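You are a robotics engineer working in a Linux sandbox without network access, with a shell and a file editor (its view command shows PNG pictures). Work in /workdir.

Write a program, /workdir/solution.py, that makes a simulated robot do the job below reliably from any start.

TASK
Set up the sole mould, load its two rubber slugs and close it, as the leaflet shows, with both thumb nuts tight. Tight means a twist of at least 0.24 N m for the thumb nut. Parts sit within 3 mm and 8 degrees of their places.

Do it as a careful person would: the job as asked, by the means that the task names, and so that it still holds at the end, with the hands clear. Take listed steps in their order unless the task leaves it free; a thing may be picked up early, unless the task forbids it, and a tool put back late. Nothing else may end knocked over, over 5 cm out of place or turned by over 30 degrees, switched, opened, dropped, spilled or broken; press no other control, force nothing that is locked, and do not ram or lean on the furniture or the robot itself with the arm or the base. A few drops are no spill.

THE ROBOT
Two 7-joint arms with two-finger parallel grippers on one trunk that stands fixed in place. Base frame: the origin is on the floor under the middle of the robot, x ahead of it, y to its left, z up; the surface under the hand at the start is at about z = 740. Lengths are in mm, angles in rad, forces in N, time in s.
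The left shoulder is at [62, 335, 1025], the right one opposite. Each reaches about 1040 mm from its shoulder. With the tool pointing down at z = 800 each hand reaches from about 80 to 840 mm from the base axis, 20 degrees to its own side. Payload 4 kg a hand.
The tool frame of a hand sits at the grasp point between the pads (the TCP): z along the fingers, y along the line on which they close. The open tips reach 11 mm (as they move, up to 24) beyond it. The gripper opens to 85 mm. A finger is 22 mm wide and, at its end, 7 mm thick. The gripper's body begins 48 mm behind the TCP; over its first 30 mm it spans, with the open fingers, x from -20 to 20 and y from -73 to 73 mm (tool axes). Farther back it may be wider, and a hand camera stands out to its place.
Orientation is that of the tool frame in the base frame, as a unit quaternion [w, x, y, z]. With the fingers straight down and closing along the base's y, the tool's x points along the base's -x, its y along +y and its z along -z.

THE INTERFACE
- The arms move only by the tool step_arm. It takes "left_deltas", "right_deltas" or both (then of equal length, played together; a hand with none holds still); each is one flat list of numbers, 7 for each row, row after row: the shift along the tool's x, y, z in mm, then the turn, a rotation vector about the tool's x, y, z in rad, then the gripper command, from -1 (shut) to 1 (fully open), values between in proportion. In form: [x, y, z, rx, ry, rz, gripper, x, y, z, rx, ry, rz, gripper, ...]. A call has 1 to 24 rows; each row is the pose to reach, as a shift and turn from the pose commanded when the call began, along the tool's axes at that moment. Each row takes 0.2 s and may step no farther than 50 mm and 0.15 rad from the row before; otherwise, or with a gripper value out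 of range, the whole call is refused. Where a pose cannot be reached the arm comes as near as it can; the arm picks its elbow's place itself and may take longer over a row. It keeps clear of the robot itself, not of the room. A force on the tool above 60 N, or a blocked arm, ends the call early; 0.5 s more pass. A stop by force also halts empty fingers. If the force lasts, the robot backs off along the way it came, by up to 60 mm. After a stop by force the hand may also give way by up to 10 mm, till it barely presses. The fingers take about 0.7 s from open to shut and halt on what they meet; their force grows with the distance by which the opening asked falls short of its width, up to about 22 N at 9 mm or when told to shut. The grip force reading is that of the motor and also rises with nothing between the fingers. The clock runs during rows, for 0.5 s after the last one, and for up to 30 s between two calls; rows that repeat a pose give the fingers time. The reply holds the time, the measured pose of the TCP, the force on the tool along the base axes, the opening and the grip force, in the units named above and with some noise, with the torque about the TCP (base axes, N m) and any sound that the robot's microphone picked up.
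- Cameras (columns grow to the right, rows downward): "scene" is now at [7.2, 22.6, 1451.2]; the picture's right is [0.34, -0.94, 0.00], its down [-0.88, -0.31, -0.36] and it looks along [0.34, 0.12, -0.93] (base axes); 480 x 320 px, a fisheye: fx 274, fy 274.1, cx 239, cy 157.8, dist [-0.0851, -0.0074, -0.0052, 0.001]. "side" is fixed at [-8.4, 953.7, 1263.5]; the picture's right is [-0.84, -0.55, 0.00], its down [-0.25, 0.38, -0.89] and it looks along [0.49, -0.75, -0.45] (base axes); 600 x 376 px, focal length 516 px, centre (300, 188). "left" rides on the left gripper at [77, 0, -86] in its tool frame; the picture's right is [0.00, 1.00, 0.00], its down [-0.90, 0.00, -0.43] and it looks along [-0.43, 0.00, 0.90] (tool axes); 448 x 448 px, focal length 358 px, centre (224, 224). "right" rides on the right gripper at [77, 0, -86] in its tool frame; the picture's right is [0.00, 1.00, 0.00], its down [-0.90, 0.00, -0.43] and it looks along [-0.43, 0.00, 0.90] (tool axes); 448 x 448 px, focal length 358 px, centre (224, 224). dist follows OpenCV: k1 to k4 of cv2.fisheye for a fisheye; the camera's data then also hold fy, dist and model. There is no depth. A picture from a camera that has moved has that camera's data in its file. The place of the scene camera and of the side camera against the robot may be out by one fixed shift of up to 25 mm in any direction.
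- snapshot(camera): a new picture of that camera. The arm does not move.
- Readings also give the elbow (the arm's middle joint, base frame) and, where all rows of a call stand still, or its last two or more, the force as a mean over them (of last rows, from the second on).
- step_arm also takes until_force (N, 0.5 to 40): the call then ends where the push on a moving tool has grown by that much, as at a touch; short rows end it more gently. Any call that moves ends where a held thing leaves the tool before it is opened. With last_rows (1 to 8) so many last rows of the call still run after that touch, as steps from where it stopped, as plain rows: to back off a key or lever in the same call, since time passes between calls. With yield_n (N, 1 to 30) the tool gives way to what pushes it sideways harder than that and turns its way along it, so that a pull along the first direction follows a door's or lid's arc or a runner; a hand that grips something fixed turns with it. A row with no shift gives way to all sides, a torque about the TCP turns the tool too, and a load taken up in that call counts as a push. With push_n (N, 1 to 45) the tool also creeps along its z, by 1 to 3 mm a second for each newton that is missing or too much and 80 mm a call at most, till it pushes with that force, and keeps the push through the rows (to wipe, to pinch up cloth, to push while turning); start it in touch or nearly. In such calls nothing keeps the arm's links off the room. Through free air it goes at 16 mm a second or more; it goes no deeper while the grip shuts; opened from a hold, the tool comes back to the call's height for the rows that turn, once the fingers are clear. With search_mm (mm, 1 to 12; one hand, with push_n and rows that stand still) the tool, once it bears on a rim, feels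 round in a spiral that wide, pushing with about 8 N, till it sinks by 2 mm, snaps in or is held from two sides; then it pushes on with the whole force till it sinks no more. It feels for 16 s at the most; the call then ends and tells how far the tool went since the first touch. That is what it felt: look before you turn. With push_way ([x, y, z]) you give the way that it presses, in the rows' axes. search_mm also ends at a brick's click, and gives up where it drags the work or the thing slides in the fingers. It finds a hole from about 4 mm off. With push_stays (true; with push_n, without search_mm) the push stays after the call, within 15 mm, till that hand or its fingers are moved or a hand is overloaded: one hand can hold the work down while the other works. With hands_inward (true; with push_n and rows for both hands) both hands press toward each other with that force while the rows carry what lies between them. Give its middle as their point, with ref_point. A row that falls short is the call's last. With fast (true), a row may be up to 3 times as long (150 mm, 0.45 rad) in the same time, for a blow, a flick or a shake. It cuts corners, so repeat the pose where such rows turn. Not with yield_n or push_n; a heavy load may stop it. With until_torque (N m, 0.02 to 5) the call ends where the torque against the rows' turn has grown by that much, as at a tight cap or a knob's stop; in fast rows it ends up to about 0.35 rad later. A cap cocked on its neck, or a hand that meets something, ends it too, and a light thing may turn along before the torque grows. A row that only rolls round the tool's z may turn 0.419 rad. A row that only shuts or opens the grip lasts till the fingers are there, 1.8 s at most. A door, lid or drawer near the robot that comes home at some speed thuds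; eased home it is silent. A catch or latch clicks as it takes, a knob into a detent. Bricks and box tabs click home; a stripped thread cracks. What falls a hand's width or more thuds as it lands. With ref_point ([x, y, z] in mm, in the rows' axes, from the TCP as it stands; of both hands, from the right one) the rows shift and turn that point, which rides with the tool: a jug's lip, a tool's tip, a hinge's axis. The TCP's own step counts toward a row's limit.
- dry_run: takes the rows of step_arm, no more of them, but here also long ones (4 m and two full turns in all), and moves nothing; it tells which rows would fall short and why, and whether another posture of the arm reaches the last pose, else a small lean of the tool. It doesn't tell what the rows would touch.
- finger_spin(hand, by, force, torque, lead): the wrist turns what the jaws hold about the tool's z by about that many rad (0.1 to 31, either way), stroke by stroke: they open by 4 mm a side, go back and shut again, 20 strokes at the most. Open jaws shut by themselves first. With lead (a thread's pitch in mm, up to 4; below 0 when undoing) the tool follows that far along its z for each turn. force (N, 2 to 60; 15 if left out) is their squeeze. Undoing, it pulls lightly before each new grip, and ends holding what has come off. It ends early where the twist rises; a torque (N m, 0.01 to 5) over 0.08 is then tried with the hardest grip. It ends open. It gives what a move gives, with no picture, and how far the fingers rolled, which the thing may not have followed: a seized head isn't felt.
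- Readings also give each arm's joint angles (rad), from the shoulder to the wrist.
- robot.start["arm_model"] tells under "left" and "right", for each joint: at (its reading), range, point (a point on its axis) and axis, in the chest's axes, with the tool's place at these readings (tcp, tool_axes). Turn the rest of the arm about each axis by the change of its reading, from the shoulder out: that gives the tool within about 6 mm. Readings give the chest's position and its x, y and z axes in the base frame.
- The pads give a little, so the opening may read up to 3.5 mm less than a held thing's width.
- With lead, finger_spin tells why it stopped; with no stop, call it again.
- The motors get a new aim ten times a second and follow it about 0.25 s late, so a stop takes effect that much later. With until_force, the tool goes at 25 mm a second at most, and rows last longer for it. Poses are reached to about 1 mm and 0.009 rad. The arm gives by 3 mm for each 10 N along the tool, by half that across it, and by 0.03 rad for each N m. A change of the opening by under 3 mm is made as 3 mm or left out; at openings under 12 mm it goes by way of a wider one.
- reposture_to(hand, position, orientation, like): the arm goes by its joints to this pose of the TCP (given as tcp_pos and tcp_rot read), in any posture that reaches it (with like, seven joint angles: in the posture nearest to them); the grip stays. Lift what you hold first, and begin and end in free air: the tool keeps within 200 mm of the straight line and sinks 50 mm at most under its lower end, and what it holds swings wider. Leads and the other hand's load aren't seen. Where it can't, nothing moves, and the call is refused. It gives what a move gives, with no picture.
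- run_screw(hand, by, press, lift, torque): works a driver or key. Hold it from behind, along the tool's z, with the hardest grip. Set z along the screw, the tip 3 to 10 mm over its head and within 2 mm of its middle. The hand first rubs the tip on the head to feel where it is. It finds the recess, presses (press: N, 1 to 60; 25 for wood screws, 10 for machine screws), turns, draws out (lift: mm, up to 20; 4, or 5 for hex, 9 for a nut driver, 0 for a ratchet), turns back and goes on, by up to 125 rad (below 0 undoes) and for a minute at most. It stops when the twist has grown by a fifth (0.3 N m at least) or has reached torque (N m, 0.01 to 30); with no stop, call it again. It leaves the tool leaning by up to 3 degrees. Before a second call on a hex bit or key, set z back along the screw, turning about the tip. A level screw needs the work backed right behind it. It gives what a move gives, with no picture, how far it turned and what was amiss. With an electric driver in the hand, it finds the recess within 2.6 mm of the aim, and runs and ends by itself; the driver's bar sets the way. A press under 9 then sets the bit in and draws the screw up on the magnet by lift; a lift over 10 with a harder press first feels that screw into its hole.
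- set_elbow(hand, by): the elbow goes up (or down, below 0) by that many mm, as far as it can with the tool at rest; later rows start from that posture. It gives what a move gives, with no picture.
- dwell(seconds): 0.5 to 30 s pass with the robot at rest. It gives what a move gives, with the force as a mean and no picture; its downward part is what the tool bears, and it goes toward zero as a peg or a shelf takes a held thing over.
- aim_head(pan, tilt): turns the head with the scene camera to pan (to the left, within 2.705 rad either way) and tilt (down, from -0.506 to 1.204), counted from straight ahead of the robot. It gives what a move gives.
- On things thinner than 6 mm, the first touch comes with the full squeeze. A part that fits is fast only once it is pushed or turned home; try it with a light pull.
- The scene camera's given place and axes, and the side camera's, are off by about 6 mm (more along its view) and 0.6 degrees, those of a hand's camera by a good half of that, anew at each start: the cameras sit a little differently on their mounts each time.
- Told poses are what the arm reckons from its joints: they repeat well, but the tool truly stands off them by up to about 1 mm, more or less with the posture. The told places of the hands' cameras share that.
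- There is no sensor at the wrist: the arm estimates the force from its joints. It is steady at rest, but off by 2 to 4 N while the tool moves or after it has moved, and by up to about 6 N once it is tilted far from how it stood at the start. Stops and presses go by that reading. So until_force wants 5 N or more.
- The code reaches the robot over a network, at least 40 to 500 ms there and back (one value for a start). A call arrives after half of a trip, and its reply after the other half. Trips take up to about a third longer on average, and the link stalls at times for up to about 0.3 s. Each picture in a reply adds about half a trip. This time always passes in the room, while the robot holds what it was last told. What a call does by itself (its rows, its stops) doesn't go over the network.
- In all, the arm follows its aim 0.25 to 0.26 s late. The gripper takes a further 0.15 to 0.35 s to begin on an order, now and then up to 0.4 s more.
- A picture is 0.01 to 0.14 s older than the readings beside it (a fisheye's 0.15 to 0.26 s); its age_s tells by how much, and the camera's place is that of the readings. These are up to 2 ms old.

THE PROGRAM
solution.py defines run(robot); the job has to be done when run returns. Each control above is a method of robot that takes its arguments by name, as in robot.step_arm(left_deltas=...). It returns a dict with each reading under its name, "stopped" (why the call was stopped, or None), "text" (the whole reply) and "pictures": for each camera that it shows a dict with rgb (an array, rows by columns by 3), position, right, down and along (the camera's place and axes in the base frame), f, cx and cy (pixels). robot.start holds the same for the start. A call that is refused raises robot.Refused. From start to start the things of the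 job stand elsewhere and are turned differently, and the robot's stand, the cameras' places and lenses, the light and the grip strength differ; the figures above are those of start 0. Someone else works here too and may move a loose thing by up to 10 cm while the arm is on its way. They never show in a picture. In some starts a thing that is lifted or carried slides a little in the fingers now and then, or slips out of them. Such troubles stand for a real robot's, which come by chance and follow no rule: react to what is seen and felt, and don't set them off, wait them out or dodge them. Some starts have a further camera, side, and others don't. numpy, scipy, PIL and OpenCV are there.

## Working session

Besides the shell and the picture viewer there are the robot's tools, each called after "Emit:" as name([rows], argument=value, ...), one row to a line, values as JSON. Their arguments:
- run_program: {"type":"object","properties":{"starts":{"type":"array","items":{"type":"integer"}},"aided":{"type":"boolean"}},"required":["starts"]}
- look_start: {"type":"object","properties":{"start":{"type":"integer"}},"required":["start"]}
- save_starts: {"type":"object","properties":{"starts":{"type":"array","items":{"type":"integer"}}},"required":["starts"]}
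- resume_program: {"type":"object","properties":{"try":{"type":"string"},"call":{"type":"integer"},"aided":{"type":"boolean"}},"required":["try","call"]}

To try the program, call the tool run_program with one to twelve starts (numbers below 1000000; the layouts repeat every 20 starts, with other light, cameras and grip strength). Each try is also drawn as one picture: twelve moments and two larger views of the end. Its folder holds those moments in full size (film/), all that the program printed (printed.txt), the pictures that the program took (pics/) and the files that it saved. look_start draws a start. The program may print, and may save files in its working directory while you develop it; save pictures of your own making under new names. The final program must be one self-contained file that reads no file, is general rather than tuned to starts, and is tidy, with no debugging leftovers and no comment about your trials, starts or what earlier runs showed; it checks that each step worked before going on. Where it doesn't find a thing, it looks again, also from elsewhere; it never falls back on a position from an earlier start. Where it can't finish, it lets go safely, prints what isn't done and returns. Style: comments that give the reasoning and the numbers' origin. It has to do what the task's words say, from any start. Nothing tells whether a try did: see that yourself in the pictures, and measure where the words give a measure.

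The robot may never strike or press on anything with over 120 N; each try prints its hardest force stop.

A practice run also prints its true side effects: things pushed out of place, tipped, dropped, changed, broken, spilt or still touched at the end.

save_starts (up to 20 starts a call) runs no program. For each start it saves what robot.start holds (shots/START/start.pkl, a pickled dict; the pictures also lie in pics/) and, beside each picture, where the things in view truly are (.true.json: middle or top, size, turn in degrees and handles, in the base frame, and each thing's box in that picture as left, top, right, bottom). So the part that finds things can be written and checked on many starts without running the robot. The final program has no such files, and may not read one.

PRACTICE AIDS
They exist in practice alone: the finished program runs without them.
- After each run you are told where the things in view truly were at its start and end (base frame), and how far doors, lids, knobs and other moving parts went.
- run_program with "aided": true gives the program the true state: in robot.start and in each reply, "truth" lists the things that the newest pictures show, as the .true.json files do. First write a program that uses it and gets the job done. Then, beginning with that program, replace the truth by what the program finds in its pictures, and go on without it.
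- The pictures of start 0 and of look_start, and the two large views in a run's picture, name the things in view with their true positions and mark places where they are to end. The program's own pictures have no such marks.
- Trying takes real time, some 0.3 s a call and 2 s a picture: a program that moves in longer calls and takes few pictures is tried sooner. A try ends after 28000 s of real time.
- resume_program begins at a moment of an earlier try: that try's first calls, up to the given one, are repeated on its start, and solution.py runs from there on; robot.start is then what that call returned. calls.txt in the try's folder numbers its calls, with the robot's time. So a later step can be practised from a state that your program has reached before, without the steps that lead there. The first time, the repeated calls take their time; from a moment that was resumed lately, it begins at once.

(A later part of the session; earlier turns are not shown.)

```bash
cd /workdir; cat src/a_geom.py src/b_shapes.py src/c_vision.py
```

```text
import contextlib
import functools
import itertools

import cv2
import numpy as np
from scipy.optimize import least_squares
from scipy.spatial import ConvexHull
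from scipy.spatial.transform import Rotation

# ----------------------------------------------------------------------------
# Poses are 4 x 4 matrices. Lengths are in mm and angles in degrees.
# ----------------------------------------------------------------------------
UP = np.array([0.0, 0.0, 1.0])


def pose(p=(0, 0, 0), R=None):
    T = np.eye(4)
    T[:3, 3] = p
    if R is not None:
        T[:3, :3] = R
    return T


def shift(x=0.0, y=0.0, z=0.0):
    return pose((x, y, z))


def spin(vector):
    """Rotation matrix (or matrices) of a rotation vector given in degrees."""
    return Rotation.from_rotvec(np.radians(vector)).as_matrix()


def turn(x=0.0, y=0.0, z=0.0):
    return pose(R=spin([x, y, z]))


def rotvec(R):
    return np.degrees(Rotation.from_matrix(R).as_rotvec())


def inv(T):
    return pose(-T[:3, :3].T @ T[:3, 3], T[:3, :3].T)


def apply(T, points):
    return np.asarray(points, float) @ T[:3, :3].T + T[:3, 3]


def norm(v):
    return np.linalg.norm(v, axis=-1)


def unit(v):
    return v / np.maximum(norm(v), 1e-9)[..., None]


def wrap(angle):
    return (angle + 180) % 360 - 180


def heading(v):
    return np.degrees(np.arctan2(v[1], v[0]))


def dot(a, b):
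    return np.einsum("...i,...i->...", a, b)


def angle_between(a, b):
    return np.degrees(np.arctan2(norm(np.cross(a, b)), dot(a, b)))


def swing(a, b):
    """Rotation vector of the shortest turn that takes direction a to b."""
    return unit(np.cross(a, b)) * angle_between(a, b)


def lean(T):
    """Angle between a part's own z and the vertical."""
    return angle_between(T[:3, 2], UP)


def gap(A, B):
    """Distance and angle between two poses."""
    return norm(A[:3, 3] - B[:3, 3]), norm(rotvec(A[:3, :3].T @ B[:3, :3]))


def blend(A, B, s):
    R = A[:3, :3] @ spin(rotvec(A[:3, :3].T @ B[:3, :3]) * s)
    return pose(A[:3, 3] + (B[:3, 3] - A[:3, 3]) * s, R)


def raised(T, dz):
    return shift(z=dz) @ T


# Fingers down, camera on the robot's side of the hand.
DOWN = turn(y=180)


class Trouble(Exception):
    """A step did not work out; the caller looks again and tries anew."""


class Dropped(Trouble):
    """The fingers have lost what they held."""


class Impossible(Exception):
    """More tries would not help."""


# ----------------------------------------------------------------------------
# Models of the things. One model serves three ends: its edges are matched to
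# the pictures, its skin is tested for colour, and its solids tell what it
# hides from a camera and what the hand must keep clear of.
# ----------------------------------------------------------------------------
class Solid:
    """The convex hull of some corners."""

    def __init__(self, corners):
        self.corners = np.asarray(corners, float)
        self.planes = np.unique(ConvexHull(self.corners).equations.round(5), axis=0)

    def span(self, points, ways, grow=0.0):
        """The s at which the rays points + s * ways enter and leave (enter > leave: a miss)."""
        room = grow - points @ self.planes[:, :3].T - self.planes[:, 3]
        rate = ways @ self.planes[:, :3].T + 1e-9
        s = room / rate
        return np.where(rate < 0, s, -np.inf).max(-1), np.where(rate > 0, s, np.inf).min(-1)


def at_height(outline, z):
    return np.c_[outline, np.full(len(outline), z)]


def circle(radius, x=0.0, y=0.0, n=16):
    a = np.arange(n) * 2 * np.pi / n
    return np.c_[x + radius * np.cos(a), y + radius * np.sin(a)]


def oblong(length, width, corner=0.0, x=0.0, y=0.0):
    signs = np.array([(1, 1), (-1, 1), (-1, -1), (1, -1)])
    if not corner:
        return signs * (length / 2, width / 2) + (x, y)
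    arc = circle(corner, n=12)
    return np.vstack([arc[np.arange(3 * i, 3 * i + 4) % 12] + sign * (length / 2 - corner, width / 2 - corner)
                      for i, sign in enumerate(signs)]) + (x, y)


def block(xs, ys, zs):
    return Solid(list(itertools.product(xs, ys, zs)))


def dots(outline, step):
    """Points and directions along a closed outline, about step apart."""
    legs = np.roll(outline, -1, axis=0) - outline
    ends = np.cumsum(norm(legs))
    n = int(ends[-1] / step)
    s = (np.arange(n) + 0.5) * ends[-1] / n
    leg = np.searchsorted(ends, s)
    ways = unit(legs)[leg]
    return outline[leg] + legs[leg] - ways * (ends[leg] - s)[:, None], ways


class Shape:
    """Built up of slabs and turned pieces; outlines run anticlockwise.

    A row of edges holds a point, the edge's direction, the normals of its two
    faces, and a radius if it stands for the outline of a barrel, whose place
    depends on the view. A row of skin holds a point and its normal.
    """

    def __init__(self, name, colour, step, repeats=360):
        self.name, self.colour, self.step = name, colour, step
        self.repeats = repeats  # it looks the same after this turn about z; 0 if round
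        self.edges, self.skin, self.solids = np.zeros((0, 13)), np.zeros((0, 6)), []
        self.holes = []

    def add_edges(self, points, ways, one, other, radius=0.0):
        columns = np.broadcast_arrays(points, ways, one, other)
        self.edges = np.vstack([self.edges, np.column_stack([*columns, np.full(len(points), radius)])])

    def add_skin(self, points, normals):
        self.skin = np.vstack([self.skin, np.hstack(np.broadcast_arrays(points, normals))])

    def mark(self, outline, z, face=1, step=None):
        """The rim of a hole, or a painted line, on a face that looks up (1) or down (-1)."""
        points, ways = dots(outline, step or self.step)
        self.add_edges(at_height(points, z), at_height(ways, 0), face * UP, face * UP)
        return self

    def cover(self, outline, z, face=1, holes=()):
        step = min(0.8 * self.step, np.ptp(outline, axis=0).min() / 2)
        grid = itertools.product(*[np.arange(a + step / 2, b, step) for a, b in zip(outline.min(0), outline.max(0))])
        points = [p for p in grid if cv2.pointPolygonTest(outline.astype(np.float32), p, True) > 1.2
                  and all(np.hypot(p[0] - x, p[1] - y) > d / 2 + 1.2 for x, y, d in holes)]
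        self.add_skin(at_height(points, z), face * UP)
        return self

    def slab(self, outline, z0, z1, holes=(), coloured=True, cuts=()):
        """An upright prism with through holes (x, y, diameter), convex between the x of its cuts."""
        outline = np.array(outline, float)
        self.holes += [(x, y, z1) for x, y, _ in holes]
        points, ways = dots(outline, self.step)
        outward = at_height(ways[:, ::-1] * (1, -1), 0)
        for z, face in ((z0, -1), (z1, 1)):
            self.add_edges(at_height(points, z), at_height(ways, 0), face * UP, outward)
            for x, y, d in holes:
                self.mark(circle(d / 2, x, y, 32), z, face, d / 5)
            if coloured:
                self.cover(outline, z, face, holes)
        if coloured:
            self.add_skin(at_height(points, (z0 + z1) / 2), outward)
        fine = np.vstack([outline, dots(outline, 1.0)[0]]) if cuts else outline
        for a, b in zip((-np.inf, *cuts), (*cuts, np.inf)):
            piece = fine[(fine[:, 0] > a - 1) & (fine[:, 0] < b + 1)].astype(np.float32)
            piece = cv2.approxPolyDP(cv2.convexHull(piece), 0.5, True)[:, 0]
            self.solids.append(Solid(np.vstack([at_height(piece, z0), at_height(piece, z1)])))
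        return self

    def turned(self, profile, x=0.0, y=0.0, bore=0.0, coloured=True):
        """A round piece from its profile of (radius, z), foot first."""
        profile = np.array(profile, float)
        rays = at_height(circle(1, n=int(np.clip(2 * np.pi * profile[:, 0].max() / self.step, 8, 32))), 0)
        axis = np.array([x, y, 0.0])
        legs = unit(np.diff(profile, axis=0))
        normals = [-UP] + [rays * dz - UP * dr for dr, dz in legs] + [UP]
        for i, (r, z) in enumerate(profile):
            self.add_edges(axis + rays * r + UP * z, np.cross(UP, rays), normals[i], normals[i + 1])
        for (r0, z0), (r1, z1) in zip(profile, profile[1:]):
            if abs(r1 - r0) < 0.1 * (z1 - z0):
                r = max(r0, r1)
                line = axis + UP * np.linspace(z0, z1, int((z1 - z0) / self.step) + 3)[1:-1, None]
                self.add_edges(line, UP, UP, -UP, r)
                self.add_edges(line, -UP, UP, -UP, r)
                for point in line[::2] if coloured else ():
                    self.add_skin(point + rays * r, rays)
        for (r, z), face in ((profile[0], -1), (profile[-1], 1)):
            holes = [(x, y, bore)] if bore else []
            if bore:
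                self.mark(circle(bore / 2, x, y, 32), z, face, bore / 6)
            if coloured:
                self.cover(circle(r, x, y), z, face, holes)
        self.solids.append(Solid(np.vstack([at_height(circle(r, x, y, 12), z) for r, z in profile])))
        return self

    def centred(self):
        """Move the origin to the middle; origin keeps where that lay in the drawing."""
        corners = np.vstack([solid.corners for solid in self.solids])
        self.origin = (corners.min(0) + corners.max(0)) / 2
        self.corners = corners - self.origin
        self.size = np.ptp(corners, axis=0)
        self.radius = norm(self.corners).max()
        self.edges[:, :3] -= self.origin
        self.skin[:, :3] -= self.origin
        self.holes = np.reshape(self.holes, (-1, 3)) - self.origin
        self.solids = [Solid(solid.corners - self.origin) for solid in self.solids]
        return self

    def depth(self, T):
        """How far below its middle the thing reaches in this pose."""
        return -(self.corners @ T[2, :3]).min()


# All sizes were measured in hand-camera pictures of the parts. They are drawn
# in the mould's axes: x towards TOE, y away from the red stripe, z up from
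# the top of the base.
GUIDE_HOLES = [(-74, 40), (74, 40), (-74, -40), (74, -40)]
CORE_HOLES = [(-22, 0), (21, 0), (-66, 0), (65, 5)]
DOWELS = [(-44, -13), (-44, 13), (0, -17), (0, 17), (34, -18), (52, 16)]
STUDS = [(-106, 0), (106, 0)]
RACK_HOLES = [(x, 0) for x in (-96, -32, 32, 96)]


def bores(places, diameter):
    return [(x, y, diameter) for x, y in places]


def base_shape():
    shape = Shape("base", "stripe", 7).slab(oblong(244, 132, 6), -24, 0, bores(GUIDE_HOLES, 10.4), False)
    stripe = oblong(121, 10, y=-60)
    shape.mark(stripe, 0).cover(stripe, 0)
    for x, y in DOWELS:
        shape.mark(circle(1.75, x, y), 7, step=1.8).solids.append(block((x - 2, x + 2), (y - 2, y + 2), (0, 7)))
    for x, y in STUDS:
        shape.turned([(4.7, 0), (4.7, 59), (4, 60)], x, y, coloured=False)
    return shape.centred()


def lid_shape():
    shape = Shape("lid", "silver", 7, 180).slab(oblong(240, 104, 6), 0, 8, bores(GUIDE_HOLES + STUDS, 11.8))
    shape.slab(oblong(92, 15.5), 32, 42.5, coloured=False)
    shape.solids += [block((x - 6, x + 6), (-8, 8), (8, 44)) for x in (-40, 40)]
    return shape.centred()


def leaflet_shape():
    """A 420 x 300 card that leans back at 60 degrees on a flat foot.

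    Its printed frame runs close beside its rim, so its skin is the strip of
    table that must show just round its foot.
    """
    shape = Shape("leaflet", "table", 8)
    slope = np.array([0, 0.5, 0.866])
    face = np.cross((1, 0, 0), slope)
    shape.add_edges(np.outer(np.arange(-204, 210, 8), (1, 0, 0)) + 2 * UP, (1, 0, 0), face, face)
    for x in (-210, 210):
        shape.add_edges(np.outer(np.arange(6, 200, 8), slope) + (x, 0, 2), slope, face, face)
    points = dots(oblong(432, 206, y=97), 8)[0]
    shape.add_skin(at_height(points[points[:, 1] < 70], 0), UP)
    shape.solids = [Solid([(x, y, z) for x in (-210, 210) for y, z in ((0, 0), (0, 2), (150, 262), (188, 0))])]
    return shape.centred()


def mat_shape():
    """Parts cover much of a mat, so its skin too is the table round it."""
    shape = Shape("mat", "table", 14, 180).slab(oblong(270, 300), 0, 9, coloured=False)
    shape.add_skin(at_height(dots(oblong(284, 314), 14)[0], 0), UP)
    return shape.centred()


BASE = base_shape()
LEAFLET = leaflet_shape()
MAT = mat_shape()
LID_REST = Shape("lid rest", "wood", 6, 180).slab(oblong(140, 50), 0, 7).centred()
CORE_RACK = Shape("core pin rack", "wood", 6, 180).slab(oblong(230, 24.3, 3), 0, 7, bores(RACK_HOLES, 10.8)).centred()
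GUIDE_RACK = Shape("guide pin rack", "wood", 6, 180).slab(oblong(230, 24.3, 3), 0, 13, bores(RACK_HOLES, 11.4)).centred()

INSERT = Shape("size insert", "blue", 3).slab(
    [(11.8, 27.6), (-11.8, 24), (-11.8, -25.2), (11.8, -28.2)], 0, 10, bores(DOWELS[2:4], 6)).centred()
HEEL = Shape("heel plate", "brass", 4).slab(
    [(-12.5, 24.3), (-53.2, 22.4), (-65.2, 19), (-74.3, 11.5), (-77.5, 0), (-74.3, -11.5), (-65.3, -19.1),
     (-53.2, -22.5), (-32, -23.5), (-12.5, -25.2)],
    0, 10, bores(DOWELS[:2], 6) + bores(CORE_HOLES[0::2], 11)).centred()
TOE = Shape("toe plate", "brass", 4).slab(
    [(12.4, 28.2), (12.4, -28.8), (19.5, -29.5), (32.2, -29.6), (44, -28), (55.9, -24.1), (65.9, -18.2),
     (73.8, -8.8), (77.8, 2.9), (75.6, 14.1), (67, 23.2), (55, 27.2), (43, 29.4), (32, 29.8), (22, 29.2)],
    0, 10, bores(DOWELS[4:], 6) + bores(CORE_HOLES[1::2], 11)).centred()
SILVER = Shape("silver half", "silver", 6).slab(
    [(92, 52), (-92, 52), (-92, 0.6), (-78.5, 0.6), (-75, 12.2), (-65.8, 20.4), (-53.4, 24.1), (-36.1, 25),
     (-16.4, 25.2), (13.6, 29.6), (32.6, 31.2), (43.6, 30.9), (55.2, 28.8), (67.8, 24.2), (76.5, 14.9),
     (78.5, 2.4), (92, 0.5)], 0, 26, bores(GUIDE_HOLES[:2], 11), cuts=(-74, -54, 0, 55, 75)).centred()
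RED = Shape("red half", "red", 6).slab(
    [(-92, -52), (92, -52), (92, -0.4), (78, -0.4), (74.4, -9.1), (66, -18.9), (56.2, -24.8), (43.6, -28.8),
     (31.1, -30.4), (15, -30), (-11.9, -26.9), (-32.8, -25.9), (-54.4, -23.6), (-66, -20.1), (-75, -12.3),
     (-78.5, -0.4), (-92, -0.4)], 0, 26, bores(GUIDE_HOLES[2:], 11), cuts=(-74, -54, 0, 50, 72)).centred()
LID = lid_shape()
HANDLE = Shape("lid handle", "black", 7, 180).slab(oblong(108, 32), 0, 44).centred()  # with some room round it
CORE_PIN = Shape("core pin", "copper", 2, 0).turned([(3.9, 0), (4.9, 1.1), (4.9, 23.6), (3.9, 24.7)]).centred()
GUIDE_PIN = Shape("guide pin", "steel", 2.5, 0).turned([(4, 0), (4.9, 1), (4.9, 55), (3.1, 58)]).centred()
SLUG = Shape("slug", "rubber", 3, 0).turned([(12.55, 0), (12.55, 14)]).centred()
COLLAR = Shape("collar", "black", 3, 0).turned([(11.75, 0), (11.75, 10)], bore=11.5).centred()
NUT = Shape("thumb nut", "brass", 3, 0).turned([(10, 0), (15.5, 5.3), (14.9, 16)], bore=10).centred()


# ----------------------------------------------------------------------------
# Matching models to hand-camera pictures
# ----------------------------------------------------------------------------
TABLE = 740.0

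# A material's colour is a stretch in the plane of log(red / green) and
# log(blue / green), after the table's green has been brought to TABLE_GREEN:
< truncated lines 365-380 >
...25), (-0.18, -0.15), 0.05, (40, 240)),
}
RANDOM = np.random.default_rng(0)
BINS = 8  # edges are sorted by direction, 22.5 degrees to a bin


def tip(width):
    """How far the fingertips stand beyond the TCP: each swings on a 57 mm link."""
    return 24.3 - 57 + np.sqrt(57 ** 2 - ((width - 12) / 2) ** 2)


def finger_solids(width):
    """Pads, their backs and the links, in tool axes, measured in pictures of the hand."""
    y, z = width / 2, tip(width)
    solids = []
    for side in (-1, 1):
        links = [(y, z - 37.5), (y + 16, z - 37.5), (y + 33, z - 44), (68, -90), (6, -80)]
        solids += [block((-11, 11), (side * y, side * (y + 7.5)), (z - 37.5, z)),
                   block((-7.5, 7.5), (side * (y + 7.5), side * (y + 14)), (z - 37.5, z - 6)),
                   Solid([(x, side * b, c) for b, c in links for x in ((-15, 15) if c > z - 40 else (-20, 20))])]
    return solids


def pad_edges(width):
    """The clearest lines of the two pads, as rows of edges in tool axes."""
    z0, z1, rows = tip(width) - 37.5, tip(width), []
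    lines = [((11, 1.4, z0 + 3), (11, 1.4, z1 - 2)), ((11, 6.55, z0 + 3), (11, 6.55, z1 - 2)),
             ((11, 2.4, z0), (11, 5.6, z0)), ((-6, 0, z1), (6, 0, z1)), ((-8, 0, z0), (8, 0, z0)),
             ((-11, 0, z0 + 3), (-11, 0, z1 - 5))]
    for (one, other), side in itertools.product(lines, (-1, 1)):
        points = (np.linspace(one, other, 8) + (0, width / 2, 0)) * (1, side, 1)
        rows += [np.r_[point, unit(points[-1] - points[0]), -UP, -UP, 0] for point in points]
    return np.array(rows)


def colour_gains(images):
    """Gains that bring the table, the one large green thing in view, to its standard colour."""
    pixels = np.vstack([image[::4, ::4].reshape(-1, 3) for image in images]).astype(float) + 1
    red, green, blue = pixels[(pixels[:, 1] > 1.1 * pixels[:, [0, 2]].max(1)) & (pixels[:, 1] > 50)].T
    standard = np.exp([TABLE_GREEN[0], 0, TABLE_GREEN[1]]) * TABLE_GREEN[2]
    return standard / np.median(green) / (np.median(red / green), 1, np.median(blue / green))


def colour_of(shape, T):
    """Steel is as grey as the base and the mats. On its side, a guide pin is known as a streak that stands out."""
    return "streak" if shape is GUIDE_PIN and abs(T[2, 2]) < 0.97 else shape.colour


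class View:
    """One picture of a hand camera. Its hand holds the camera's pose in tool axes and its colour gains."""

    def __init__(self, picture, hand):
        self.picture = picture
        self.hand, self.tool, self.width = hand, hand.pose.copy(), hand.width
        self.image, self.f = np.asarray(picture["rgb"]), picture["f"]
        self.centre = np.array([picture["cx"], picture["cy"]]) - 0.5
        self.limit = np.array(self.image.shape[1::-1]) - 1
        self.colours = {}
        self.find_edges()
        self.clear()

    @property
    def pose(self):
        return self.tool @ self.hand.camera

    def find_edges(self):
        """Thin colour edges to a fraction of a pixel and, by direction, the nearest one to each pixel."""
        image = cv2.GaussianBlur(self.image.astype(np.float32), (0, 0), 0.7)
        gx, gy = cv2.Scharr(image, -1, 1, 0) / 32, cv2.Scharr(image, -1, 0, 1) / 32
        xx, yy, xy = dot(gx, gx), dot(gy, gy), 2 * dot(gx, gy)
        strength = np.sqrt((xx + yy + np.hypot(xx - yy, xy)) / 2)
        a, b = cv2.GaussianBlur(xx - yy, (0, 0), 1), cv2.GaussianBlur(xy, (0, 0), 1)
        steady, angle = np.sqrt(np.hypot(a, b)), np.arctan2(b, a) / 2
        v, u = np.indices(strength.shape, np.float32)
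        nx, ny = np.cos(angle), np.sin(angle)
        far_back, back, ahead, far_ahead = [cv2.remap(strength, u + s * nx, v + s * ny, cv2.INTER_LINEAR)
                                            for s in (-2.5, -1, 1, 2.5)]
        # The median is the grain. The rim of a soft shadow is a ramp, not a ridge.
        floor = 1.8 * np.median(steady) + 0.012 * image.mean(2)
        on = (strength > back) & (strength >= ahead) & (steady > floor)
        on &= strength - np.minimum(far_back, far_ahead) > 0.7 * floor
        _, labels, stats, _ = cv2.connectedComponentsWithStats(on.astype(np.uint8))
        on &= stats[labels, cv2.CC_STAT_AREA] >= 4
        s = (ahead - back) / (2 * np.maximum(2 * strength - back - ahead, 1e-6))
        exact = np.dstack([u + s * nx, v + s * ny])
        self.nearest = np.full((BINS, *on.shape, 2), 127, np.int8)  # the way there, in 1/8 px
        for i in range(BINS):
            chosen = on & (np.cos(2 * (angle - i * np.pi / BINS)) > np.cos(2 * np.pi / BINS))
            if chosen.any():
                _, labels = cv2.distanceTransformWithLabels((~chosen).astype(np.uint8), cv2.DIST_L2, 5,
                                                            labelType=cv2.DIST_LABEL_PIXEL)
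                way = exact[chosen][labels - 1] - np.dstack([u, v])
                self.nearest[i] = np.clip(np.round(8 * way), -127, 127)

    def colour(self, name):
        """How well each pixel fits a material, from 0 to 1."""
        if name not in self.colours:
            one, other, width, (dark, bright) = COLOURS[name]
            image = cv2.GaussianBlur(self.image.astype(np.float32), (0, 0), 1.2) * self.hand.gains
            logs = np.log(image + 6)
            off, stretch = logs[..., ::2] - logs[..., 1:2] - one, np.subtract(other, one)
            off -= np.clip(off @ stretch / (stretch @ stretch), 0, 1)[..., None] * stretch
            fits = np.exp(-dot(off, off) / (2 * width ** 2)) * (image[..., 1] > dark) * (image[..., 1] < bright)
            if name in ("silver", "steel", "streak"):  # where these shine, they go beyond the camera's range
                fits[(self.image.max(2) > 248) & (self.image.min(2) > 200)] = 1
            if name == "streak":  # a median over thrice its width leaves only the ground that it lies on
                off = logs - np.log(cv2.medianBlur(self.image, 51) * self.hand.gains + 6)
                shine = off.mean(2)
                fits *= np.clip(np.maximum(shine, 0) / 0.25 + norm(off - shine[..., None]) / 0.07 - 0.4, 0, 1)
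            self.colours[name] = fits.astype(np.float16)
        return self.colours[name]

    def clear(self):
        """Forget all that was drawn into the view but the fingers."""
        self.depth = np.full(self.image.shape[:2], 5000, np.float32)
        self.draw(finger_solids(self.width), self.tool, 1.0)

    def draw(self, solids, T, grow=0.0):
        """Enter solids in the depth map, which tells what is hidden behind them."""
        M = inv(T) @ self.pose
        for solid in solids:
            corners = apply(inv(M), solid.corners)
            pixels = corners[:, :2] / np.maximum(corners[:, 2:], 1) * self.f + self.centre
            u0, v0 = np.clip(pixels.min(0) - 4, 0, self.limit).astype(int)
            u1, v1 = np.clip(pixels.max(0) + 4, 0, self.limit).astype(int)
            if u0 < u1 and v0 < v1 and corners[:, 2].max() > 1:
                v, u = np.mgrid[v0:v1 + 1:2, u0:u1 + 1:2] + 0.5
                rays = np.dstack([(np.dstack([u, v]) - self.centre) / self.f, np.ones(u.shape)])
                enter, leave = solid.span(M[:3, 3], rays @ M[:3, :3].T, grow)
                hits = np.where((enter < leave) & (enter > 0), enter, 5000).repeat(2, 0).repeat(2, 1)
                window = self.depth[v0:v1 + 1, u0:u1 + 1]
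                np.minimum(window, hits[:window.shape[0], :window.shape[1]], out=window)

    def pixels(self, points):
        """For points in the camera's axes: place in the picture, nearest pixel, and whether in sight."""
        exact = points[..., :2] / np.maximum(points[..., 2:], 1) * self.f + self.centre
        whole = np.clip(np.rint(exact), 0, self.limit).astype(int)
        u, v = whole[..., 0], whole[..., 1]
        seen = (u > 2) & (v > 2) & (u < self.limit[0] - 2) & (v < self.limit[1] - 2) & (points[..., 2] > 30)
        return exact, whole, seen & (self.depth[v, u] > points[..., 2] - 3)

    def sees(self, points):
        return self.pixels(apply(inv(self.pose), points))[2]

    def match(self, edges, poses):
        """Compare model edges with the picture's, for many poses at once.

        For each pose and edge: whether it is in sight, the distance to the
        nearest edge of the same direction and the part of it across the edge
        (pixels), the point, and how the edge moves in the picture as that
        point moves (camera axes).
        """
        M = inv(self.pose) @ poses
        turned = M[:, :3, :3].transpose(0, 2, 1)
        points, ways = edges[:, :3] @ turned + M[:, None, :3, 3], edges[:, 3:6] @ turned
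        eye = -(turned @ M[:, :3, 3:])[..., 0]
        facing = ((eye @ edges[:, 6:9].T > dot(edges[:, :3], edges[:, 6:9]))
                  | (eye @ edges[:, 9:12].T > dot(edges[:, :3], edges[:, 9:12])))
        across = np.cross(points, ways)
        barrel = edges[:, 12] > 0
        if barrel.any():
            # The line of sight grazes a barrel a little short of its widest.
            radius, aside, way = edges[barrel, 12:], across[:, barrel], ways[:, barrel]
            near = np.minimum(radius / np.maximum(norm(aside), 1e-6)[..., None], 1)
            points[:, barrel] += radius * (unit(aside) * np.sqrt(1 - near ** 2) + np.cross(unit(aside), way) * near)
            across[:, barrel] = np.cross(points[:, barrel], way)
            facing[:, barrel] = near[..., 0] < 0.3
        across /= np.maximum(norm(across[..., :2]), 1e-6)[..., None]
        exact, whole, seen = self.pixels(points)
        bins = np.rint(np.arctan2(across[..., 1], across[..., 0]) * BINS / np.pi).astype(int) % BINS
        way = self.nearest[bins, whole[..., 1], whole[..., 0]] / 8 + whole - exact
        miss = dot(way, across[..., :2])
        distance = np.sqrt(miss ** 2 + 0.3 * np.maximum(dot(way, way) - miss ** 2 - 0.5, 0))
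        return facing & seen, distance, miss, points, across * self.f / np.maximum(points[..., 2:], 1)

    def tint(self, shape, skin, poses):
        """Summed colour fit and count of the skin points that face upwards and are in sight.

        Metal sides mirror the green table, so only upper faces show a part's own colour.
        """
        M = inv(self.pose) @ poses
        turned = M[:, :3, :3].transpose(0, 2, 1)
        points = skin[:, :3] @ turned + M[:, None, :3, 3]
        _, whole, seen = self.pixels(points)
        seen &= (poses[:, 2, :3] @ skin[:, 3:].T > 0.7) & (dot(skin[:, 3:] @ turned, unit(points)) < -0.3)
        return (self.colour(colour_of(shape, poses[0]))[whole[..., 1], whole[..., 0]] * seen).sum(1, dtype=float), seen.sum(1)


def unhidden(shape, T, view):
    """The edges that the thing does not hide from this view by itself."""
    edges = shape.edges
    ways = apply(inv(T), view.pose[:3, 3]) - edges[:, :3]
    free = np.ones(len(edges), bool)
    for solid in shape.solids:
        enter, leave = solid.span(edges[:, :3], unit(ways), -0.6)
        free &= (enter > leave) | (leave < 3) | ((edges[:, 12] > 0) & (enter < 0))
    return edges[free]


def agreement(distance, scale):
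    return 1 / (1 + (distance / scale) ** 2) ** 2


def pull(view, edges, poses, scale):
    """One view's share of a least-squares step.

    Returns weights, misses, and their slopes against a move of the thing
    (base axes, about its middle) and against a move of the camera (its axes).
    """
    seen, distance, miss, points, slope = view.match(edges, poses)
    # Neighbouring edge points share their errors: a view counts as some 40 readings.
    weight = seen * agreement(distance, scale) / scale ** 2 * 40 / np.maximum(seen.sum(1, keepdims=True), 40)
    middle = apply(inv(view.pose), poses[:, None, :3, 3])
    to_base = view.pose[:3, :3].T
    moved = np.concatenate([slope @ to_base, np.radians(np.cross(points - middle, slope)) @ to_base], -1)
    return weight, miss, moved, points, slope


def stepped(poses, steps):
    out = poses.copy()
    out[:, :3, 3] += steps[:, :3]
    out[:, :3, :3] = spin(steps[:, 3:]) @ poses[:, :3, :3]
    return out


def offsets(poses, others):
    return np.hstack([poses[:, :3, 3] - others[:, :3, 3],
                      rotvec(poses[:, :3, :3] @ others[:, :3, :3].transpose(0, 2, 1))])


def stiffness(give, axes=np.eye(3)):
    """The weight of what is known beforehand: give is its spread in x, y, z and about them."""
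    frame = np.kron(np.eye(2), axes)
    return frame @ np.diag(1 / np.square(give, dtype=float)) @ frame.T


def fit(views, edges, poses, known, scales, anchors=None):
    """Draw poses onto the pictures' edges, reaching less far (in pixels) at each step."""
    anchors = poses if anchors is None else anchors
    for scale in scales:
        lhs, rhs = known, offsets(anchors, poses) @ known
        for view, some in zip(views, edges):
            weight, miss, moved, _, _ = pull(view, some, poses, scale)
            weighted = (moved * weight[..., None]).transpose(0, 2, 1)
            lhs, rhs = lhs + weighted @ moved, rhs + (weighted @ miss[..., None])[..., 0]
        poses = stepped(poses, np.linalg.solve(lhs, rhs[..., None])[..., 0])
    return poses


def rate(shape, views, edges, skin, poses, scale):
    """Share of a thing's edges that the pictures show, and share of its skin with the right colour."""
    hits = count = tinted = area = 0
    for view, some in zip(views, edges):
        seen, distance = view.match(some, poses)[:2]
        hits, count = hits + (seen * agreement(distance, scale)).sum(1), count + seen.sum(1)
        a, b = view.tint(shape, skin, poses)
        tinted, area = tinted + a, area + b
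    return hits / np.maximum(count, 0.2 * len(edges[0]) + 1), tinted / np.maximum(area, 1)


def thinned(rows, n):
    return rows[RANDOM.permutation(len(rows))[:n]]


def scatter(T, n, spread, axes=np.eye(3)):
    """T itself and n - 1 random poses round it."""
    steps = (RANDOM.normal(size=(n, 6)) * spread) @ np.kron(np.eye(2), axes).T
    steps[0] = 0
    return stepped(np.repeat(T[None], n, axis=0), steps)


def best_of(shape, views, seeds, known, anchors=None, scale=1.8):
    """Let many guesses settle on a sample of the edges, and keep the best."""
    up = seeds[0, 2, :3]
    edges = [thinned(shape.edges[np.maximum(shape.edges[:, 6:9] @ up, shape.edges[:, 9:12] @ up) > -0.8], 130)]
    edges, skin = edges * len(views), thinned(shape.skin[shape.skin[:, 3:] @ up > 0.3], 80)
    poses = fit(views, edges, seeds, known, (8, 6, 4, 3, 2, 2), anchors)
    outline, tint = rate(shape, views, edges, skin, poses, scale)
    return poses[np.argmax(outline * (0.3 + tint))]


def refine(shape, views, T, known, anchor=None, scale=1.8):
    """The exact pose near T, with the ratings of its outline and its colour."""
    edges = [unhidden(shape, T, view) for view in views]
    poses = fit(views, edges, T[None], known, np.array([1.7, 1.1, 0.8, 0.6, 0.6]) * scale,
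                None if anchor is None else anchor[None])
    outline, tint = rate(shape, views, edges, shape.skin, poses, scale)
    return poses[0], outline[0], tint[0]
```

```bash
cd /workdir; sed -n 1,28p src/c_vision.py; cat src/d_scene.py
```

```text
# ----------------------------------------------------------------------------
# Matching models to hand-camera pictures
# ----------------------------------------------------------------------------
TABLE = 740.0

# A material's colour is a stretch in the plane of log(red / green) and
# log(blue / green), after the table's green has been brought to TABLE_GREEN:
# its two ends, its width, and the range of its green level. Metals run from
# pale in a highlight to deep in the shade.
TABLE_GREEN = (-0.24, -0.205, 140)
COLOURS = {
    "stripe": ((0.7, -0.08), (1.0, -0.1), 0.12, (15, 200)),
    "red": ((0.7, -0.2), (1.3, -0.3), 0.15, (8, 200)),
    "blue": ((-0.35, 0.45), (-0.7, 0.9), 0.15, (10, 220)),
    "brass": ((0.08, -0.5), (0.24, -1.2), 0.10, (20, 400)),
    "copper": ((0.27, -0.33), (0.65, -0.85), 0.07, (25, 400)),
    "wood": ((0.15, -0.24), (0.20, -0.36), 0.05, (40, 240)),
    "rubber": ((0.09, -0.09), (0.17, -0.18), 0.04, (50, 240)),
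    "silver": ((-0.07, -0.01), (0.0, 0.01), 0.035, (70, 400)),
    "black": ((-0.1, -0.04), (0.0, 0.03), 0.03, (15, 125)),
    "steel": ((-0.12, -0.08), (0.0, 0.03), 0.05, (30, 400)),
    "streak": ((-0.13, -0.10), (0.02, 0.02), 0.04, (45, 400)),
    "table": ((-0.27, -0.25), (-0.18, -0.15), 0.05, (40, 240)),
}
RANDOM = np.random.default_rng(0)
BINS = 8  # edges are sorted by direction, 22.5 degrees to a bin


# ----------------------------------------------------------------------------
# What stands where
# ----------------------------------------------------------------------------
PARTS = (LID, SILVER, RED, TOE, HEEL, INSERT, NUT, SLUG, COLLAR, GUIDE_PIN, CORE_PIN)
PLATES = {INSERT: (0, 0), HEEL: (-42, 0), TOE: (38, 0)}  # with their centres of weight, as drawn
TABLE_AREA = ((120, -620), (1000, 900))  # all that the hands can reach or sweep
FLAT = stiffness((20, 20, 0.05, 0.02, 0.02, 20))
FREE = stiffness((15, 15, 3, 10, 10, 20))
ON_SIDE, UPSIDE_DOWN = turn(y=90), turn(x=180)


class Thing:
    def __init__(self, shape, T, score=1.0):
        self.shape, self.pose, self.score = shape, T, score

    @property
    def place(self):
        return self.pose[:3, 3]

    def contains(self, points):
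        local = apply(inv(self.pose), points)
        return any((local @ solid.planes[:, :3].T + solid.planes[:, 3] < 0).all(1).any()
                   for solid in self.shape.solids)

    def overlaps(self, other):
        return any(a.contains(apply(b.pose, [solid.corners.mean(0) for solid in b.shape.solids]))
                   for a, b in ((self, other), (other, self)))


class Relief:
    """The height of the table and the given things over a grid."""

    def __init__(self, things, area=TABLE_AREA, step=3.0):
        self.low, self.step = np.array(area[0], float), step
        self.grid = np.dstack(np.meshgrid(*[np.arange(a, b, step) for a, b in zip(*area)], indexing="ij"))
        self.height = np.full(self.grid.shape[:2], TABLE, np.float32)
        self.widened = {}
        for thing in things:
            for solid in thing.shape.solids:
                corners = apply(thing.pose, solid.corners)
                window = tuple(slice(a.min(), a.max() + 1) for a in self.cells(corners))
                above = np.insert(self.grid[window], 2, 2000, axis=2)
                enter, leave = solid.span(apply(inv(thing.pose), above), -thing.pose[2, :3])
                self.height[window] = np.maximum(self.height[window], np.where(enter < leave, 2000 - enter, 0))

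    def cells(self, points):
        index = np.clip(np.rint((points[..., :2] - self.low) / self.step), 0, np.array(self.height.shape) - 1)
        return index[..., 0].astype(int), index[..., 1].astype(int)

    def disc(self, radius):
        return cv2.getStructuringElement(cv2.MORPH_ELLIPSE, (2 * int(round(radius / self.step)) + 1,) * 2)

    def under(self, points, margin=0):
        """The greatest height within margin of each point."""
        if margin not in self.widened:
            self.widened[margin] = cv2.dilate(self.height, self.disc(margin))
        return self.widened[margin][self.cells(points)]

    def headroom(self, poses, points, margin):
        """For each pose, the least height over the relief of some points that ride on it."""
        points = points @ poses[:, :3, :3].transpose(0, 2, 1) + poses[:, None, :3, 3]
        return (points[..., 2] - self.under(points, margin)).min(1)

    def floor(self):
        """The heights without what is too narrow to lie on, such as pins and racks."""
        return cv2.morphologyEx(self.height, cv2.MORPH_OPEN, self.disc(16))


def around(point, radius):
    return np.maximum(point[:2] - radius, TABLE_AREA[0]), np.minimum(point[:2] + radius, TABLE_AREA[1])


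def rests(shape):
    """The ways in which a thing may be found: right way up, on its side or straight edge, upside down."""
    every = np.eye(4), inv(ON_SIDE) if shape is TOE else ON_SIDE, UPSIDE_DOWN
    return every[:3 if shape in (NUT, *PLATES) else 1 if shape.repeats else 2]


def on_side(T):
    return abs(T[2, 2]) < 0.64


def shown(view, thing):
    """The share of a thing that a view has in sight."""
    points = apply(thing.pose, thing.shape.edges[::3, :3])
    return view.sees(points[points[:, 2] >= np.median(points[:, 2]) - 0.5]).mean()


def best_views(views, thing, count=4):
    worth = [shown(view, thing) / norm(view.pose[:3, 3] - thing.place) for view in views]
    return [views[i] for i in np.argsort(worth)[::-1][:count] if worth[i] > 0.3 * max(worth)]


def colour_map(colour, views, points):
    """How well a grid of points shows a colour; near views count most."""
    total, count = np.zeros((2, *points.shape[:-1]), np.float32)
    for view in views:
        local = apply(inv(view.pose), points)
        _, whole, seen = view.pixels(local)
        weight = seen * (250 / np.maximum(norm(local), 100)) ** 2
        total += weight * view.colour(colour)[whole[..., 1], whole[..., 0]]
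        count += weight
    return total / np.maximum(count, 0.3)


def peaks(values, disc, count):
    """The cells of a map's highest local maxima."""
    cells = np.argwhere((values == cv2.dilate(values, disc)) & (values > 0.12))
    return sorted(map(tuple, cells), key=lambda cell: -values[cell])[:count]


def fallen_pins(views, relief, free):
    """Likely poses of a guide pin on its side: a streak shows along it, but not beside it or beyond its ends.

    It often leans on an edge, so at each cell and heading it gets the slope that lets it sink lowest.
    """
    along, slopes = np.linspace(-24, 24, 9), np.array([0, 9, -9, 18, -18, 27, -27, 38, -38])
    probes = np.array([(0, 0, s) for s in (*along, -41, -35, 35, 41)] + list(itertools.product([0], (-10, 10), (-16, 0, 16))))
    weights = np.repeat([1 / 9, -1 / 4, -0.7 / 6], [9, 4, 6])
    best, poses = np.zeros(free.shape, np.float32), np.tile(np.eye(4), (*free.shape, 1, 1))
    for yaw in range(0, 180, 9):
        axes = spin(yaw * UP) @ spin(np.outer(90 - slopes, (0, 1, 0)))
        ground = relief.under(relief.grid[:, :, None] + np.outer(along, axes[0, :2, 2]))
        heights = (ground[:, :, None] - np.outer(np.tan(np.radians(slopes)), along)).max(-1)
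        places, turned = np.dstack([relief.grid, heights.min(-1) + 5]), axes[heights.argmin(-1)]
        values = free * (colour_map("streak", views, places[:, :, None] + probes @ turned.swapaxes(2, 3)) @ weights)
        better = values > best
        best[better], poses[better, :3, 3], poses[better, :3, :3] = values[better], places[better], turned[better]
    return [poses[cell] for cell in peaks(best, relief.disc(15), 6)]


def guesses(shape, rest, views, relief, free):
    """Likely poses on the free cells of a relief: where a map of the thing's colour fits its plan."""
    if shape is GUIDE_PIN and on_side(rest):
        return fallen_pins(views, relief, free)
    skin = apply(rest, shape.skin[shape.skin[:, 3:] @ rest[2, :3] > 0.7, :3])
    level = relief.floor() + shape.depth(rest)
    period = 180 if on_side(rest) else shape.repeats
    reach = norm(skin[:, :2]).max()
    yaws = np.arange(0, max(period, 1), np.clip(400 / reach, 4, 30))
    maps = np.zeros((len(yaws), *level.shape), np.float32)
    colour = "streak" if shape is GUIDE_PIN else shape.colour
    colour = free * colour_map(colour, views, np.dstack([relief.grid, level + skin[:, 2].mean()]))
    half = int(reach / relief.step) + 4
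    for one, yaw in zip(maps, yaws):
        inside = np.zeros((2 * half + 1,) * 2, np.float32)
        inside[tuple((np.rint(apply(turn(z=yaw), skin)[:, :2] / relief.step).astype(int) + half).T)] = 1
        inside = cv2.morphologyEx(inside, cv2.MORPH_CLOSE, relief.disc(shape.step * 0.6))
        beside = cv2.dilate(inside, relief.disc(10)) - cv2.dilate(inside, relief.disc(4))
        one[:] = cv2.filter2D(colour, -1, inside / inside.sum() - 0.7 * beside / beside.sum())
    return [shift(*relief.grid[cell], level[cell]) @ turn(z=yaws[maps[:, cell[0], cell[1]].argmax()]) @ rest
            for cell in peaks(maps.max(0), relief.disc(np.clip(reach / 2, 6, 20)), 4 if shape.repeats else 10)]


def score(outline, tint):
    return outline * min(1.0, 0.25 + 1.5 * tint)


def levelled(T):
    """The nearest pose with the thing's own z, or else its x, straight up or down."""
    axis = T[:3, 2]
    T = pose(T[:3, 3], spin(swing(axis, unit(axis * ((1, 1, 0) if on_side(T) else UP)))) @ T[:3, :3])
    return T @ turn(z=wrap(2 * heading(T[2])) / 2) if on_side(T) else T


def wrong_face(thing, views):
    """Whether a plate lies the other way up than its pose says, which its outline hardly tells.

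    Tread and size mark give the middle of the upper face a contrast of 0.3
    or more; the plain underside has under 0.15.
    """
    patch = np.array(list(itertools.product(np.arange(-7.5, 8, 0.75), repeat=2))) + PLATES[thing.shape]
    for view in views[::-1]:
        facing = unit(apply(inv(thing.pose), view.pose[:3, 3]))[2]
        points = apply(thing.pose, at_height(patch, 10 * (facing > 0)) - thing.shape.origin)
        _, whole, seen = view.pixels(apply(inv(view.pose), points))
        if seen.mean() > 0.8 and abs(facing) > 0.4:
            image = cv2.GaussianBlur(view.image[..., 1].astype(np.float32), (0, 0), 0.7)
            dark, bright = np.percentile(image[whole[seen, 1], whole[seen, 0]], (7, 93))
            note('face', thing, views=[view], contrast=1 - dark / bright, facing=facing)  #DEV
            return (dark < 0.78 * bright) != (facing > 0)
    return False


def settle(shape, views, guess, others):
    """Search round a rough pose for a thing that rests on the table or on the others.

    Height and lean show poorly in a picture, but a thing must have support:
    it lies flat on one of the levels under it or leans across a step.
    """
    ground = Relief(others, around(guess[:3, 3], shape.radius + 45), 1.5)
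    points = np.vstack([shape.edges[:, :3], shape.skin[:, :3]])
    flat, n, slack = levelled(guess), 24 if shape.repeats == 0 else 80, 2 + shape.radius / 15
    near = norm(ground.grid - guess[:2, 3]) < shape.radius + 4
    found = []

    def seeds_round(T, count, tilt):
        seeds = scatter(T, count, (slack, slack, 0, tilt, tilt, 6))
        if shape.repeats == 360 or (on_side(flat) and shape in (GUIDE_PIN, NUT)):
            seeds[1::2] = seeds[1::2] @ (turn(z=180) if shape.repeats else UPSIDE_DOWN)  # end for end
        return seeds

    def in_hole(T):
        return shape in (CORE_PIN, GUIDE_PIN) and not on_side(T) and any(
            (norm(apply(other.pose, other.shape.holes)[:, :2] - T[:2, 3]) < 4).any() for other in others)

    levels, cells = np.unique(np.r_[ground.floor()[near], ground.height[near]].round(1), return_counts=True)
    for level in levels[cells > 0.08 * cells.sum()]:
        seeds = seeds_round(raised(flat, level + shape.depth(flat) - flat[2, 3]), n, 0)
        T, *ratings = refine(shape, views, best_of(shape, views, seeds, FLAT), FLAT)
        # It needs its middle over the level and nothing higher under it.
        sunk = 0 if in_hole(T) else np.percentile(ground.under(apply(T, points)), 85) - level
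        fault = max(sunk, level - ground.under(T[:3, 3], int(shape.radius / 4) + 1))
        found.append(Thing(shape, T, score(*ratings) + 0.04 - 0.02 * max(fault, 0)))
    if np.ptp(ground.height[near]) > 2:
        seeds = np.r_[seeds_round(guess, n, 3), seeds_round(flat, 4 * n, 6 if shape.radius > 60 else 22)]
        seeds[1:, 2, 3] -= ground.headroom(seeds[1:], points, 0)
        T, *ratings = refine(shape, views, best_of(shape, views, seeds, FREE), FREE)
        placed = apply(T, points)
        air = placed[:, 2] - ground.under(placed, 2)
        feet = cv2.convexHull(placed[air < max(air.min(), 0) + 3.5, :2].astype(np.float32))
        toppling = -cv2.pointPolygonTest(feet, tuple(T[:2, 3]), True)
        sunk = 0 if in_hole(T) else -ground.headroom(T[None], 0.85 * points, 0)[0]
        found.append(Thing(shape, T, score(*ratings) - 0.02 * max(air.min() - 1, 2 * sunk - 2, toppling / 2 - 1, 0)))
    return max(found, key=lambda thing: thing.score)


def sighting(view, edges, T, known, error):
    """A pose in the camera's axes and the root of its weight; error adds what the picture cannot tell."""
    weight, _, moved = [a[0] for a in pull(view, edges, T[None], 0.7)[:3]]
    spread = np.linalg.inv(moved.T * weight @ moved + known) + np.diag(np.repeat(error, 3)) ** 2
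    return view, inv(view.pose) @ T, np.linalg.inv(np.linalg.cholesky(spread))


def sight_pads(hand, views):
    """Where the hand's own open fingers stand from its camera. In the mean of many pictures only they are sharp."""
    view = View({**views[-1].picture, "rgb": np.mean([view.image for view in views], axis=0)}, hand)
    view.tool, view.depth[:] = views[-1].tool, 5000
    edges, known = pad_edges(np.mean([view.width for view in views])), stiffness((5, 5, 5, 0.3, 0.3, 0.3))
    poses = fit([view], [edges], scatter(view.tool, 400, (4, 4, 4, 0, 0, 0)), known, (8, 6, 4, 3, 2, 1.5, 1, 1))
    ratings = agreement(view.match(edges, poses)[1], 1.5).mean(1)
    if ratings.max() < 0.5:
        raise Trouble(f"the {hand.side} camera does not make out its fingers")
    hand.pads = sighting(view, edges, poses[ratings.argmax()], known, (0.1, 0.3))
    hand.camera = inv(hand.pads[1])


def calibrate(hands, views, fixtures):
    """Solve for the cameras' seats on their mounts together with the places of some fixtures.

    A mount is out by some 3 mm and 0.35 degrees. The pads fix it near the
    fingers. Farther off, each picture tells where a fixture stands from the
    camera, and pictures from different sides agree only if the mount is right.
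    """
    loose, sightings = stiffness((8, 8, 8, 0.7, 0.7, 2)), []
    for (i, thing), view in itertools.product(enumerate(fixtures), views):
        if shown(view, thing) > 0.7:
            seeds = scatter(thing.pose, 40, (4, 4, 2, 0, 0, 0.5))
            T, outline, _ = refine(thing.shape, [view], best_of(thing.shape, [view], seeds, loose), loose)
            if outline > 0.45:
                sightings.append((i, *sighting(view, unhidden(thing.shape, T, view), T, loose, (0.7, 0.1))))

    def unpack(x):
        steps = np.zeros((len(fixtures), 6))
        steps[:, [0, 1, 5]] = x[12:].reshape(-1, 3)
        return ({hand: hand.told_camera @ pose(row[:3], spin(row[3:])) for hand, row in zip(hands, x[:12].reshape(2, 6))},
                stepped(np.array([thing.pose for thing in fixtures]), steps))

    def misses(x):
        cameras, poses = unpack(x)
        pairs = [(poses[i], *rest) for i, *rest in sightings] + [(hand.pads[0].tool, *hand.pads) for hand in hands]
        return np.concatenate([x[:12] / np.tile([4, 4, 4, 0.3, 0.3, 0.3], 2), x[12:] / 20] + [
            root @ offsets((view.tool @ cameras[view.hand] @ seen)[None], T[None])[0] for T, view, seen, root in pairs])

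    errors = [inv(hand.told_camera) @ hand.camera for hand in hands]
    x = np.concatenate([np.r_[E[:3, 3], rotvec(E[:3, :3])] for E in errors] + [np.zeros(3 * len(fixtures))])
    cameras, poses = unpack(least_squares(misses, x, loss="cauchy", f_scale=2).x)
    for hand in hands:
        hand.camera = cameras[hand]
    for thing, T in zip(fixtures, poses):
        thing.pose = T
    return sightings  #DEV


def sight_rim(view, T, diameter):
    """By how much a level hole lies off the place T where it is expected."""
    rim = Shape("rim", None, 1.2).mark(circle(diameter / 2, n=32), 0).edges
    found = fit([view], [rim], T[None], stiffness((0.8, 0.8, 0.02, 0.01, 0.01, 0.01)), (3, 2, 1.5, 1.2, 1.2))
    seen, distance = view.match(rim, found)[:2]
    note('rim', off=found[0, :3, 3] - T[:3, 3], seen=seen.mean(), fits=(seen * agreement(distance, 1.8)).mean())  #DEV
    return (found[0, :3, 3] - T[:3, 3]) * ((seen * agreement(distance, 1.8)).mean() > 0.2)


def search(shape, views, guess, spread, n):
    """Find a large, flat fixture near a guess."""
    near = best_views(views, Thing(shape, guess), 7)
    if not near:
        return Thing(shape, guess, 0.0)
    skin = thinned(shape.skin[shape.skin[:, 5] > 0.7], 100)
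    # A long edge fits at many places along it, so each direction is then searched by itself.
    for x, y, yaw in ((spread, spread, 4), (2.4 * spread, 1, 0.3), (1, spread / 2, 1)):
        seeds = scatter(guess, 10 * n, (x, y, 0, 0, 0, yaw), guess[:3, :3])
        tinted, area = np.sum([view.tint(shape, skin, seeds) for view in near], axis=0)
        seeds = np.r_[guess[None], seeds[np.argsort(-tinted / (area + 20))[:n]], seeds[1:n]]
        guess = best_of(shape, near, seeds, FLAT, scale=3)
    T, *ratings = refine(shape, near, guess, FLAT, scale=3)
    return Thing(shape, T, score(*ratings))


def find_base(views):
    """The base is known by its red stripe, and may lie on either side of it."""
    relief = Relief([])
    found = [search(BASE, views, guess @ flip, 8, 15) for flip in (np.eye(4), shift(y=-120) @ turn(z=180))
             for guess in guesses(BASE, np.eye(4), views, relief, relief.height > 0)]
    if not any(thing.score > 0.5 for thing in found):
        raise Trouble("the mould's base is not in sight")
    return max(found, key=lambda thing: thing.score)


class Scene:
    def __init__(self):
        self.fixtures = []  # base, mats, racks, leaflet
        self.fitted = {}    # for each filled seat, its part
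        self.loose = []
        self.missed = []    # things that a closer look did not find
        self.rim = None     # the table's edges, as lines with outward normals

    def things(self, without=None):
        return [thing for thing in (*self.fixtures, *self.fitted.values(), *self.loose) if thing is not without]

    def kind(self, shape):
        """The loose things of a shape, the surest first."""
        return sorted((thing for thing in self.loose if thing.shape is shape), key=lambda thing: -thing.score)

    def fixture(self, shape):
        return next((thing for thing in self.fixtures if thing.shape is shape), None)

    def draw(self, views, things):
        for view in views:
            view.clear()
            for thing in things:
                if thing.shape is not MAT:
                    view.draw(thing.shape.solids, thing.pose)

    def on_table(self, points, margin=0):
        return (points[..., :2] @ self.rim[:, :2].T + self.rim[:, 2] < -margin).all(-1)

    def find_fixtures(self, hands, views):
        """Find the table's edges and the base, then the rest of the station round it."""
        def beside(shape, x, y, z, spread, n):
            guess = raised(self.mould(), TABLE - self.mould()[2, 3]) @ shift(x, y, z) @ pose(shape.origin)
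            return search(shape, views, guess, spread, n)

        self.draw(views, [])
        relief = Relief([])
        green = colour_map("table", views, np.dstack([relief.grid, relief.height])) > 0.5
        green = cv2.morphologyEx(green.astype(np.uint8), cv2.MORPH_OPEN, relief.disc(12)) > 0
        self.rim = ConvexHull(relief.grid[green]).equations
        self.fixtures = [find_base(views)]
        # The station keeps its plan; these places, in the mould's axes, are only where each search begins.
        self.fixtures += [beside(CORE_RACK, 290, 30, 9, 8, 40), beside(GUIDE_RACK, 290, 85, 9, 8, 40)]
        calibrate(hands, views, self.fixtures)
        mats = [beside(MAT, x, -40, 0, 15, 50) for x in (-290, 290)]
        rest = Thing(LID_REST, mats[0].pose @ shift(0, 85, 8))
        self.fixtures += [*mats, rest, beside(LEAFLET, 25, 160, 0, 25, 100)]

    def sharpen(self, hands, views):
        """With pictures from all sides, the cameras' mounts and the fixtures come out to about 1 mm."""
        self.draw(views, [self.fixture(LEAFLET)])
        calibrate(hands, views, self.fixtures[:3])
        for thing in self.fixtures:
            if thing.shape in (MAT, LEAFLET):
                thing.pose = refine(thing.shape, best_views(views, thing, 8), thing.pose, FLAT, scale=2.5)[0]
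        self.fixture(LID_REST).pose = self.fixture(MAT).pose @ shift(0, 85, 8)

    def mould(self):
        """The axes in which the parts are drawn."""
        return self.fixture(BASE).pose @ pose(-BASE.origin)

    def move_mould(self, T):
        """The base stands loose; what is fitted goes with it."""
        move = T @ inv(self.fixture(BASE).pose)
        for thing in (self.fixture(BASE), *self.fitted.values()):
            thing.pose = move @ thing.pose

    def racked_pins(self):
        """Where guide pins would stand in the racks; pictures have to confirm them."""
        return [Thing(GUIDE_PIN, rack.pose @ shift(x, y, GUIDE_PIN.origin[2] - rack.shape.origin[2]))
                for rack in self.fixtures if rack.shape is GUIDE_RACK for x, y in RACK_HOLES]

    def discover(self, views, shapes, area=TABLE_AREA):
        """Add the things of these shapes that the views show in an area."""
        self.draw(views, self.things())
        # Parts of like colour and size compete for the same patch; large ones go first.
        for (colour, _), alike in itertools.groupby(shapes, lambda shape: (shape.colour, shape.repeats == 0)):
            relief = Relief(self.things(), area)
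            taken = self.things() + [Thing(HANDLE, thing.pose) for thing in self.things() if thing.shape is LID]
            taken = [thing for thing in taken if thing.shape.colour == colour or thing.shape is LEAFLET]
            free = (Relief(taken, area).under(relief.grid, 4) == TABLE) & self.on_table(relief.grid)
            found = []
            for shape in alike:
                for rest in rests(shape):
                    for guess in guesses(shape, rest, views, relief, free):
                        near = best_views(views, Thing(shape, guess))
                        if near:
                            found.append(settle(shape, near, guess, self.things()))
            for thing in found:
                # One picture alone leaves much room for a chance likeness.
                thing.score -= 0.25 * max(1.4 - sum(shown(view, thing) for view in views), 0)
                # Any strip of their colour looks like these on edge, and a place that has misled once may do so again.
                thing.score -= 0.15 * ((thing.shape in (COLLAR, *PLATES) and on_side(thing.pose)) + sum(
                    other.shape is thing.shape and norm(other.place - thing.place) < 12 for other in self.missed))
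            for thing in sorted(found, key=lambda thing: -thing.score):
                rivals = [other for other in self.loose if other.overlaps(thing)]
                if self.on_table(thing.place, 5) and all(other.shape.radius < thing.shape.radius / 2 for other in rivals):
                    note('cand', thing, views=best_views(views, thing)[:2], quiet=thing.score < 0.4)  #DEV
                    if thing.score > max([0.5] + [other.score for other in rivals]):
                        self.loose = [other for other in self.loose if other not in rivals] + [thing]
                        for view in views:
                            view.draw(thing.shape.solids, thing.pose)
```

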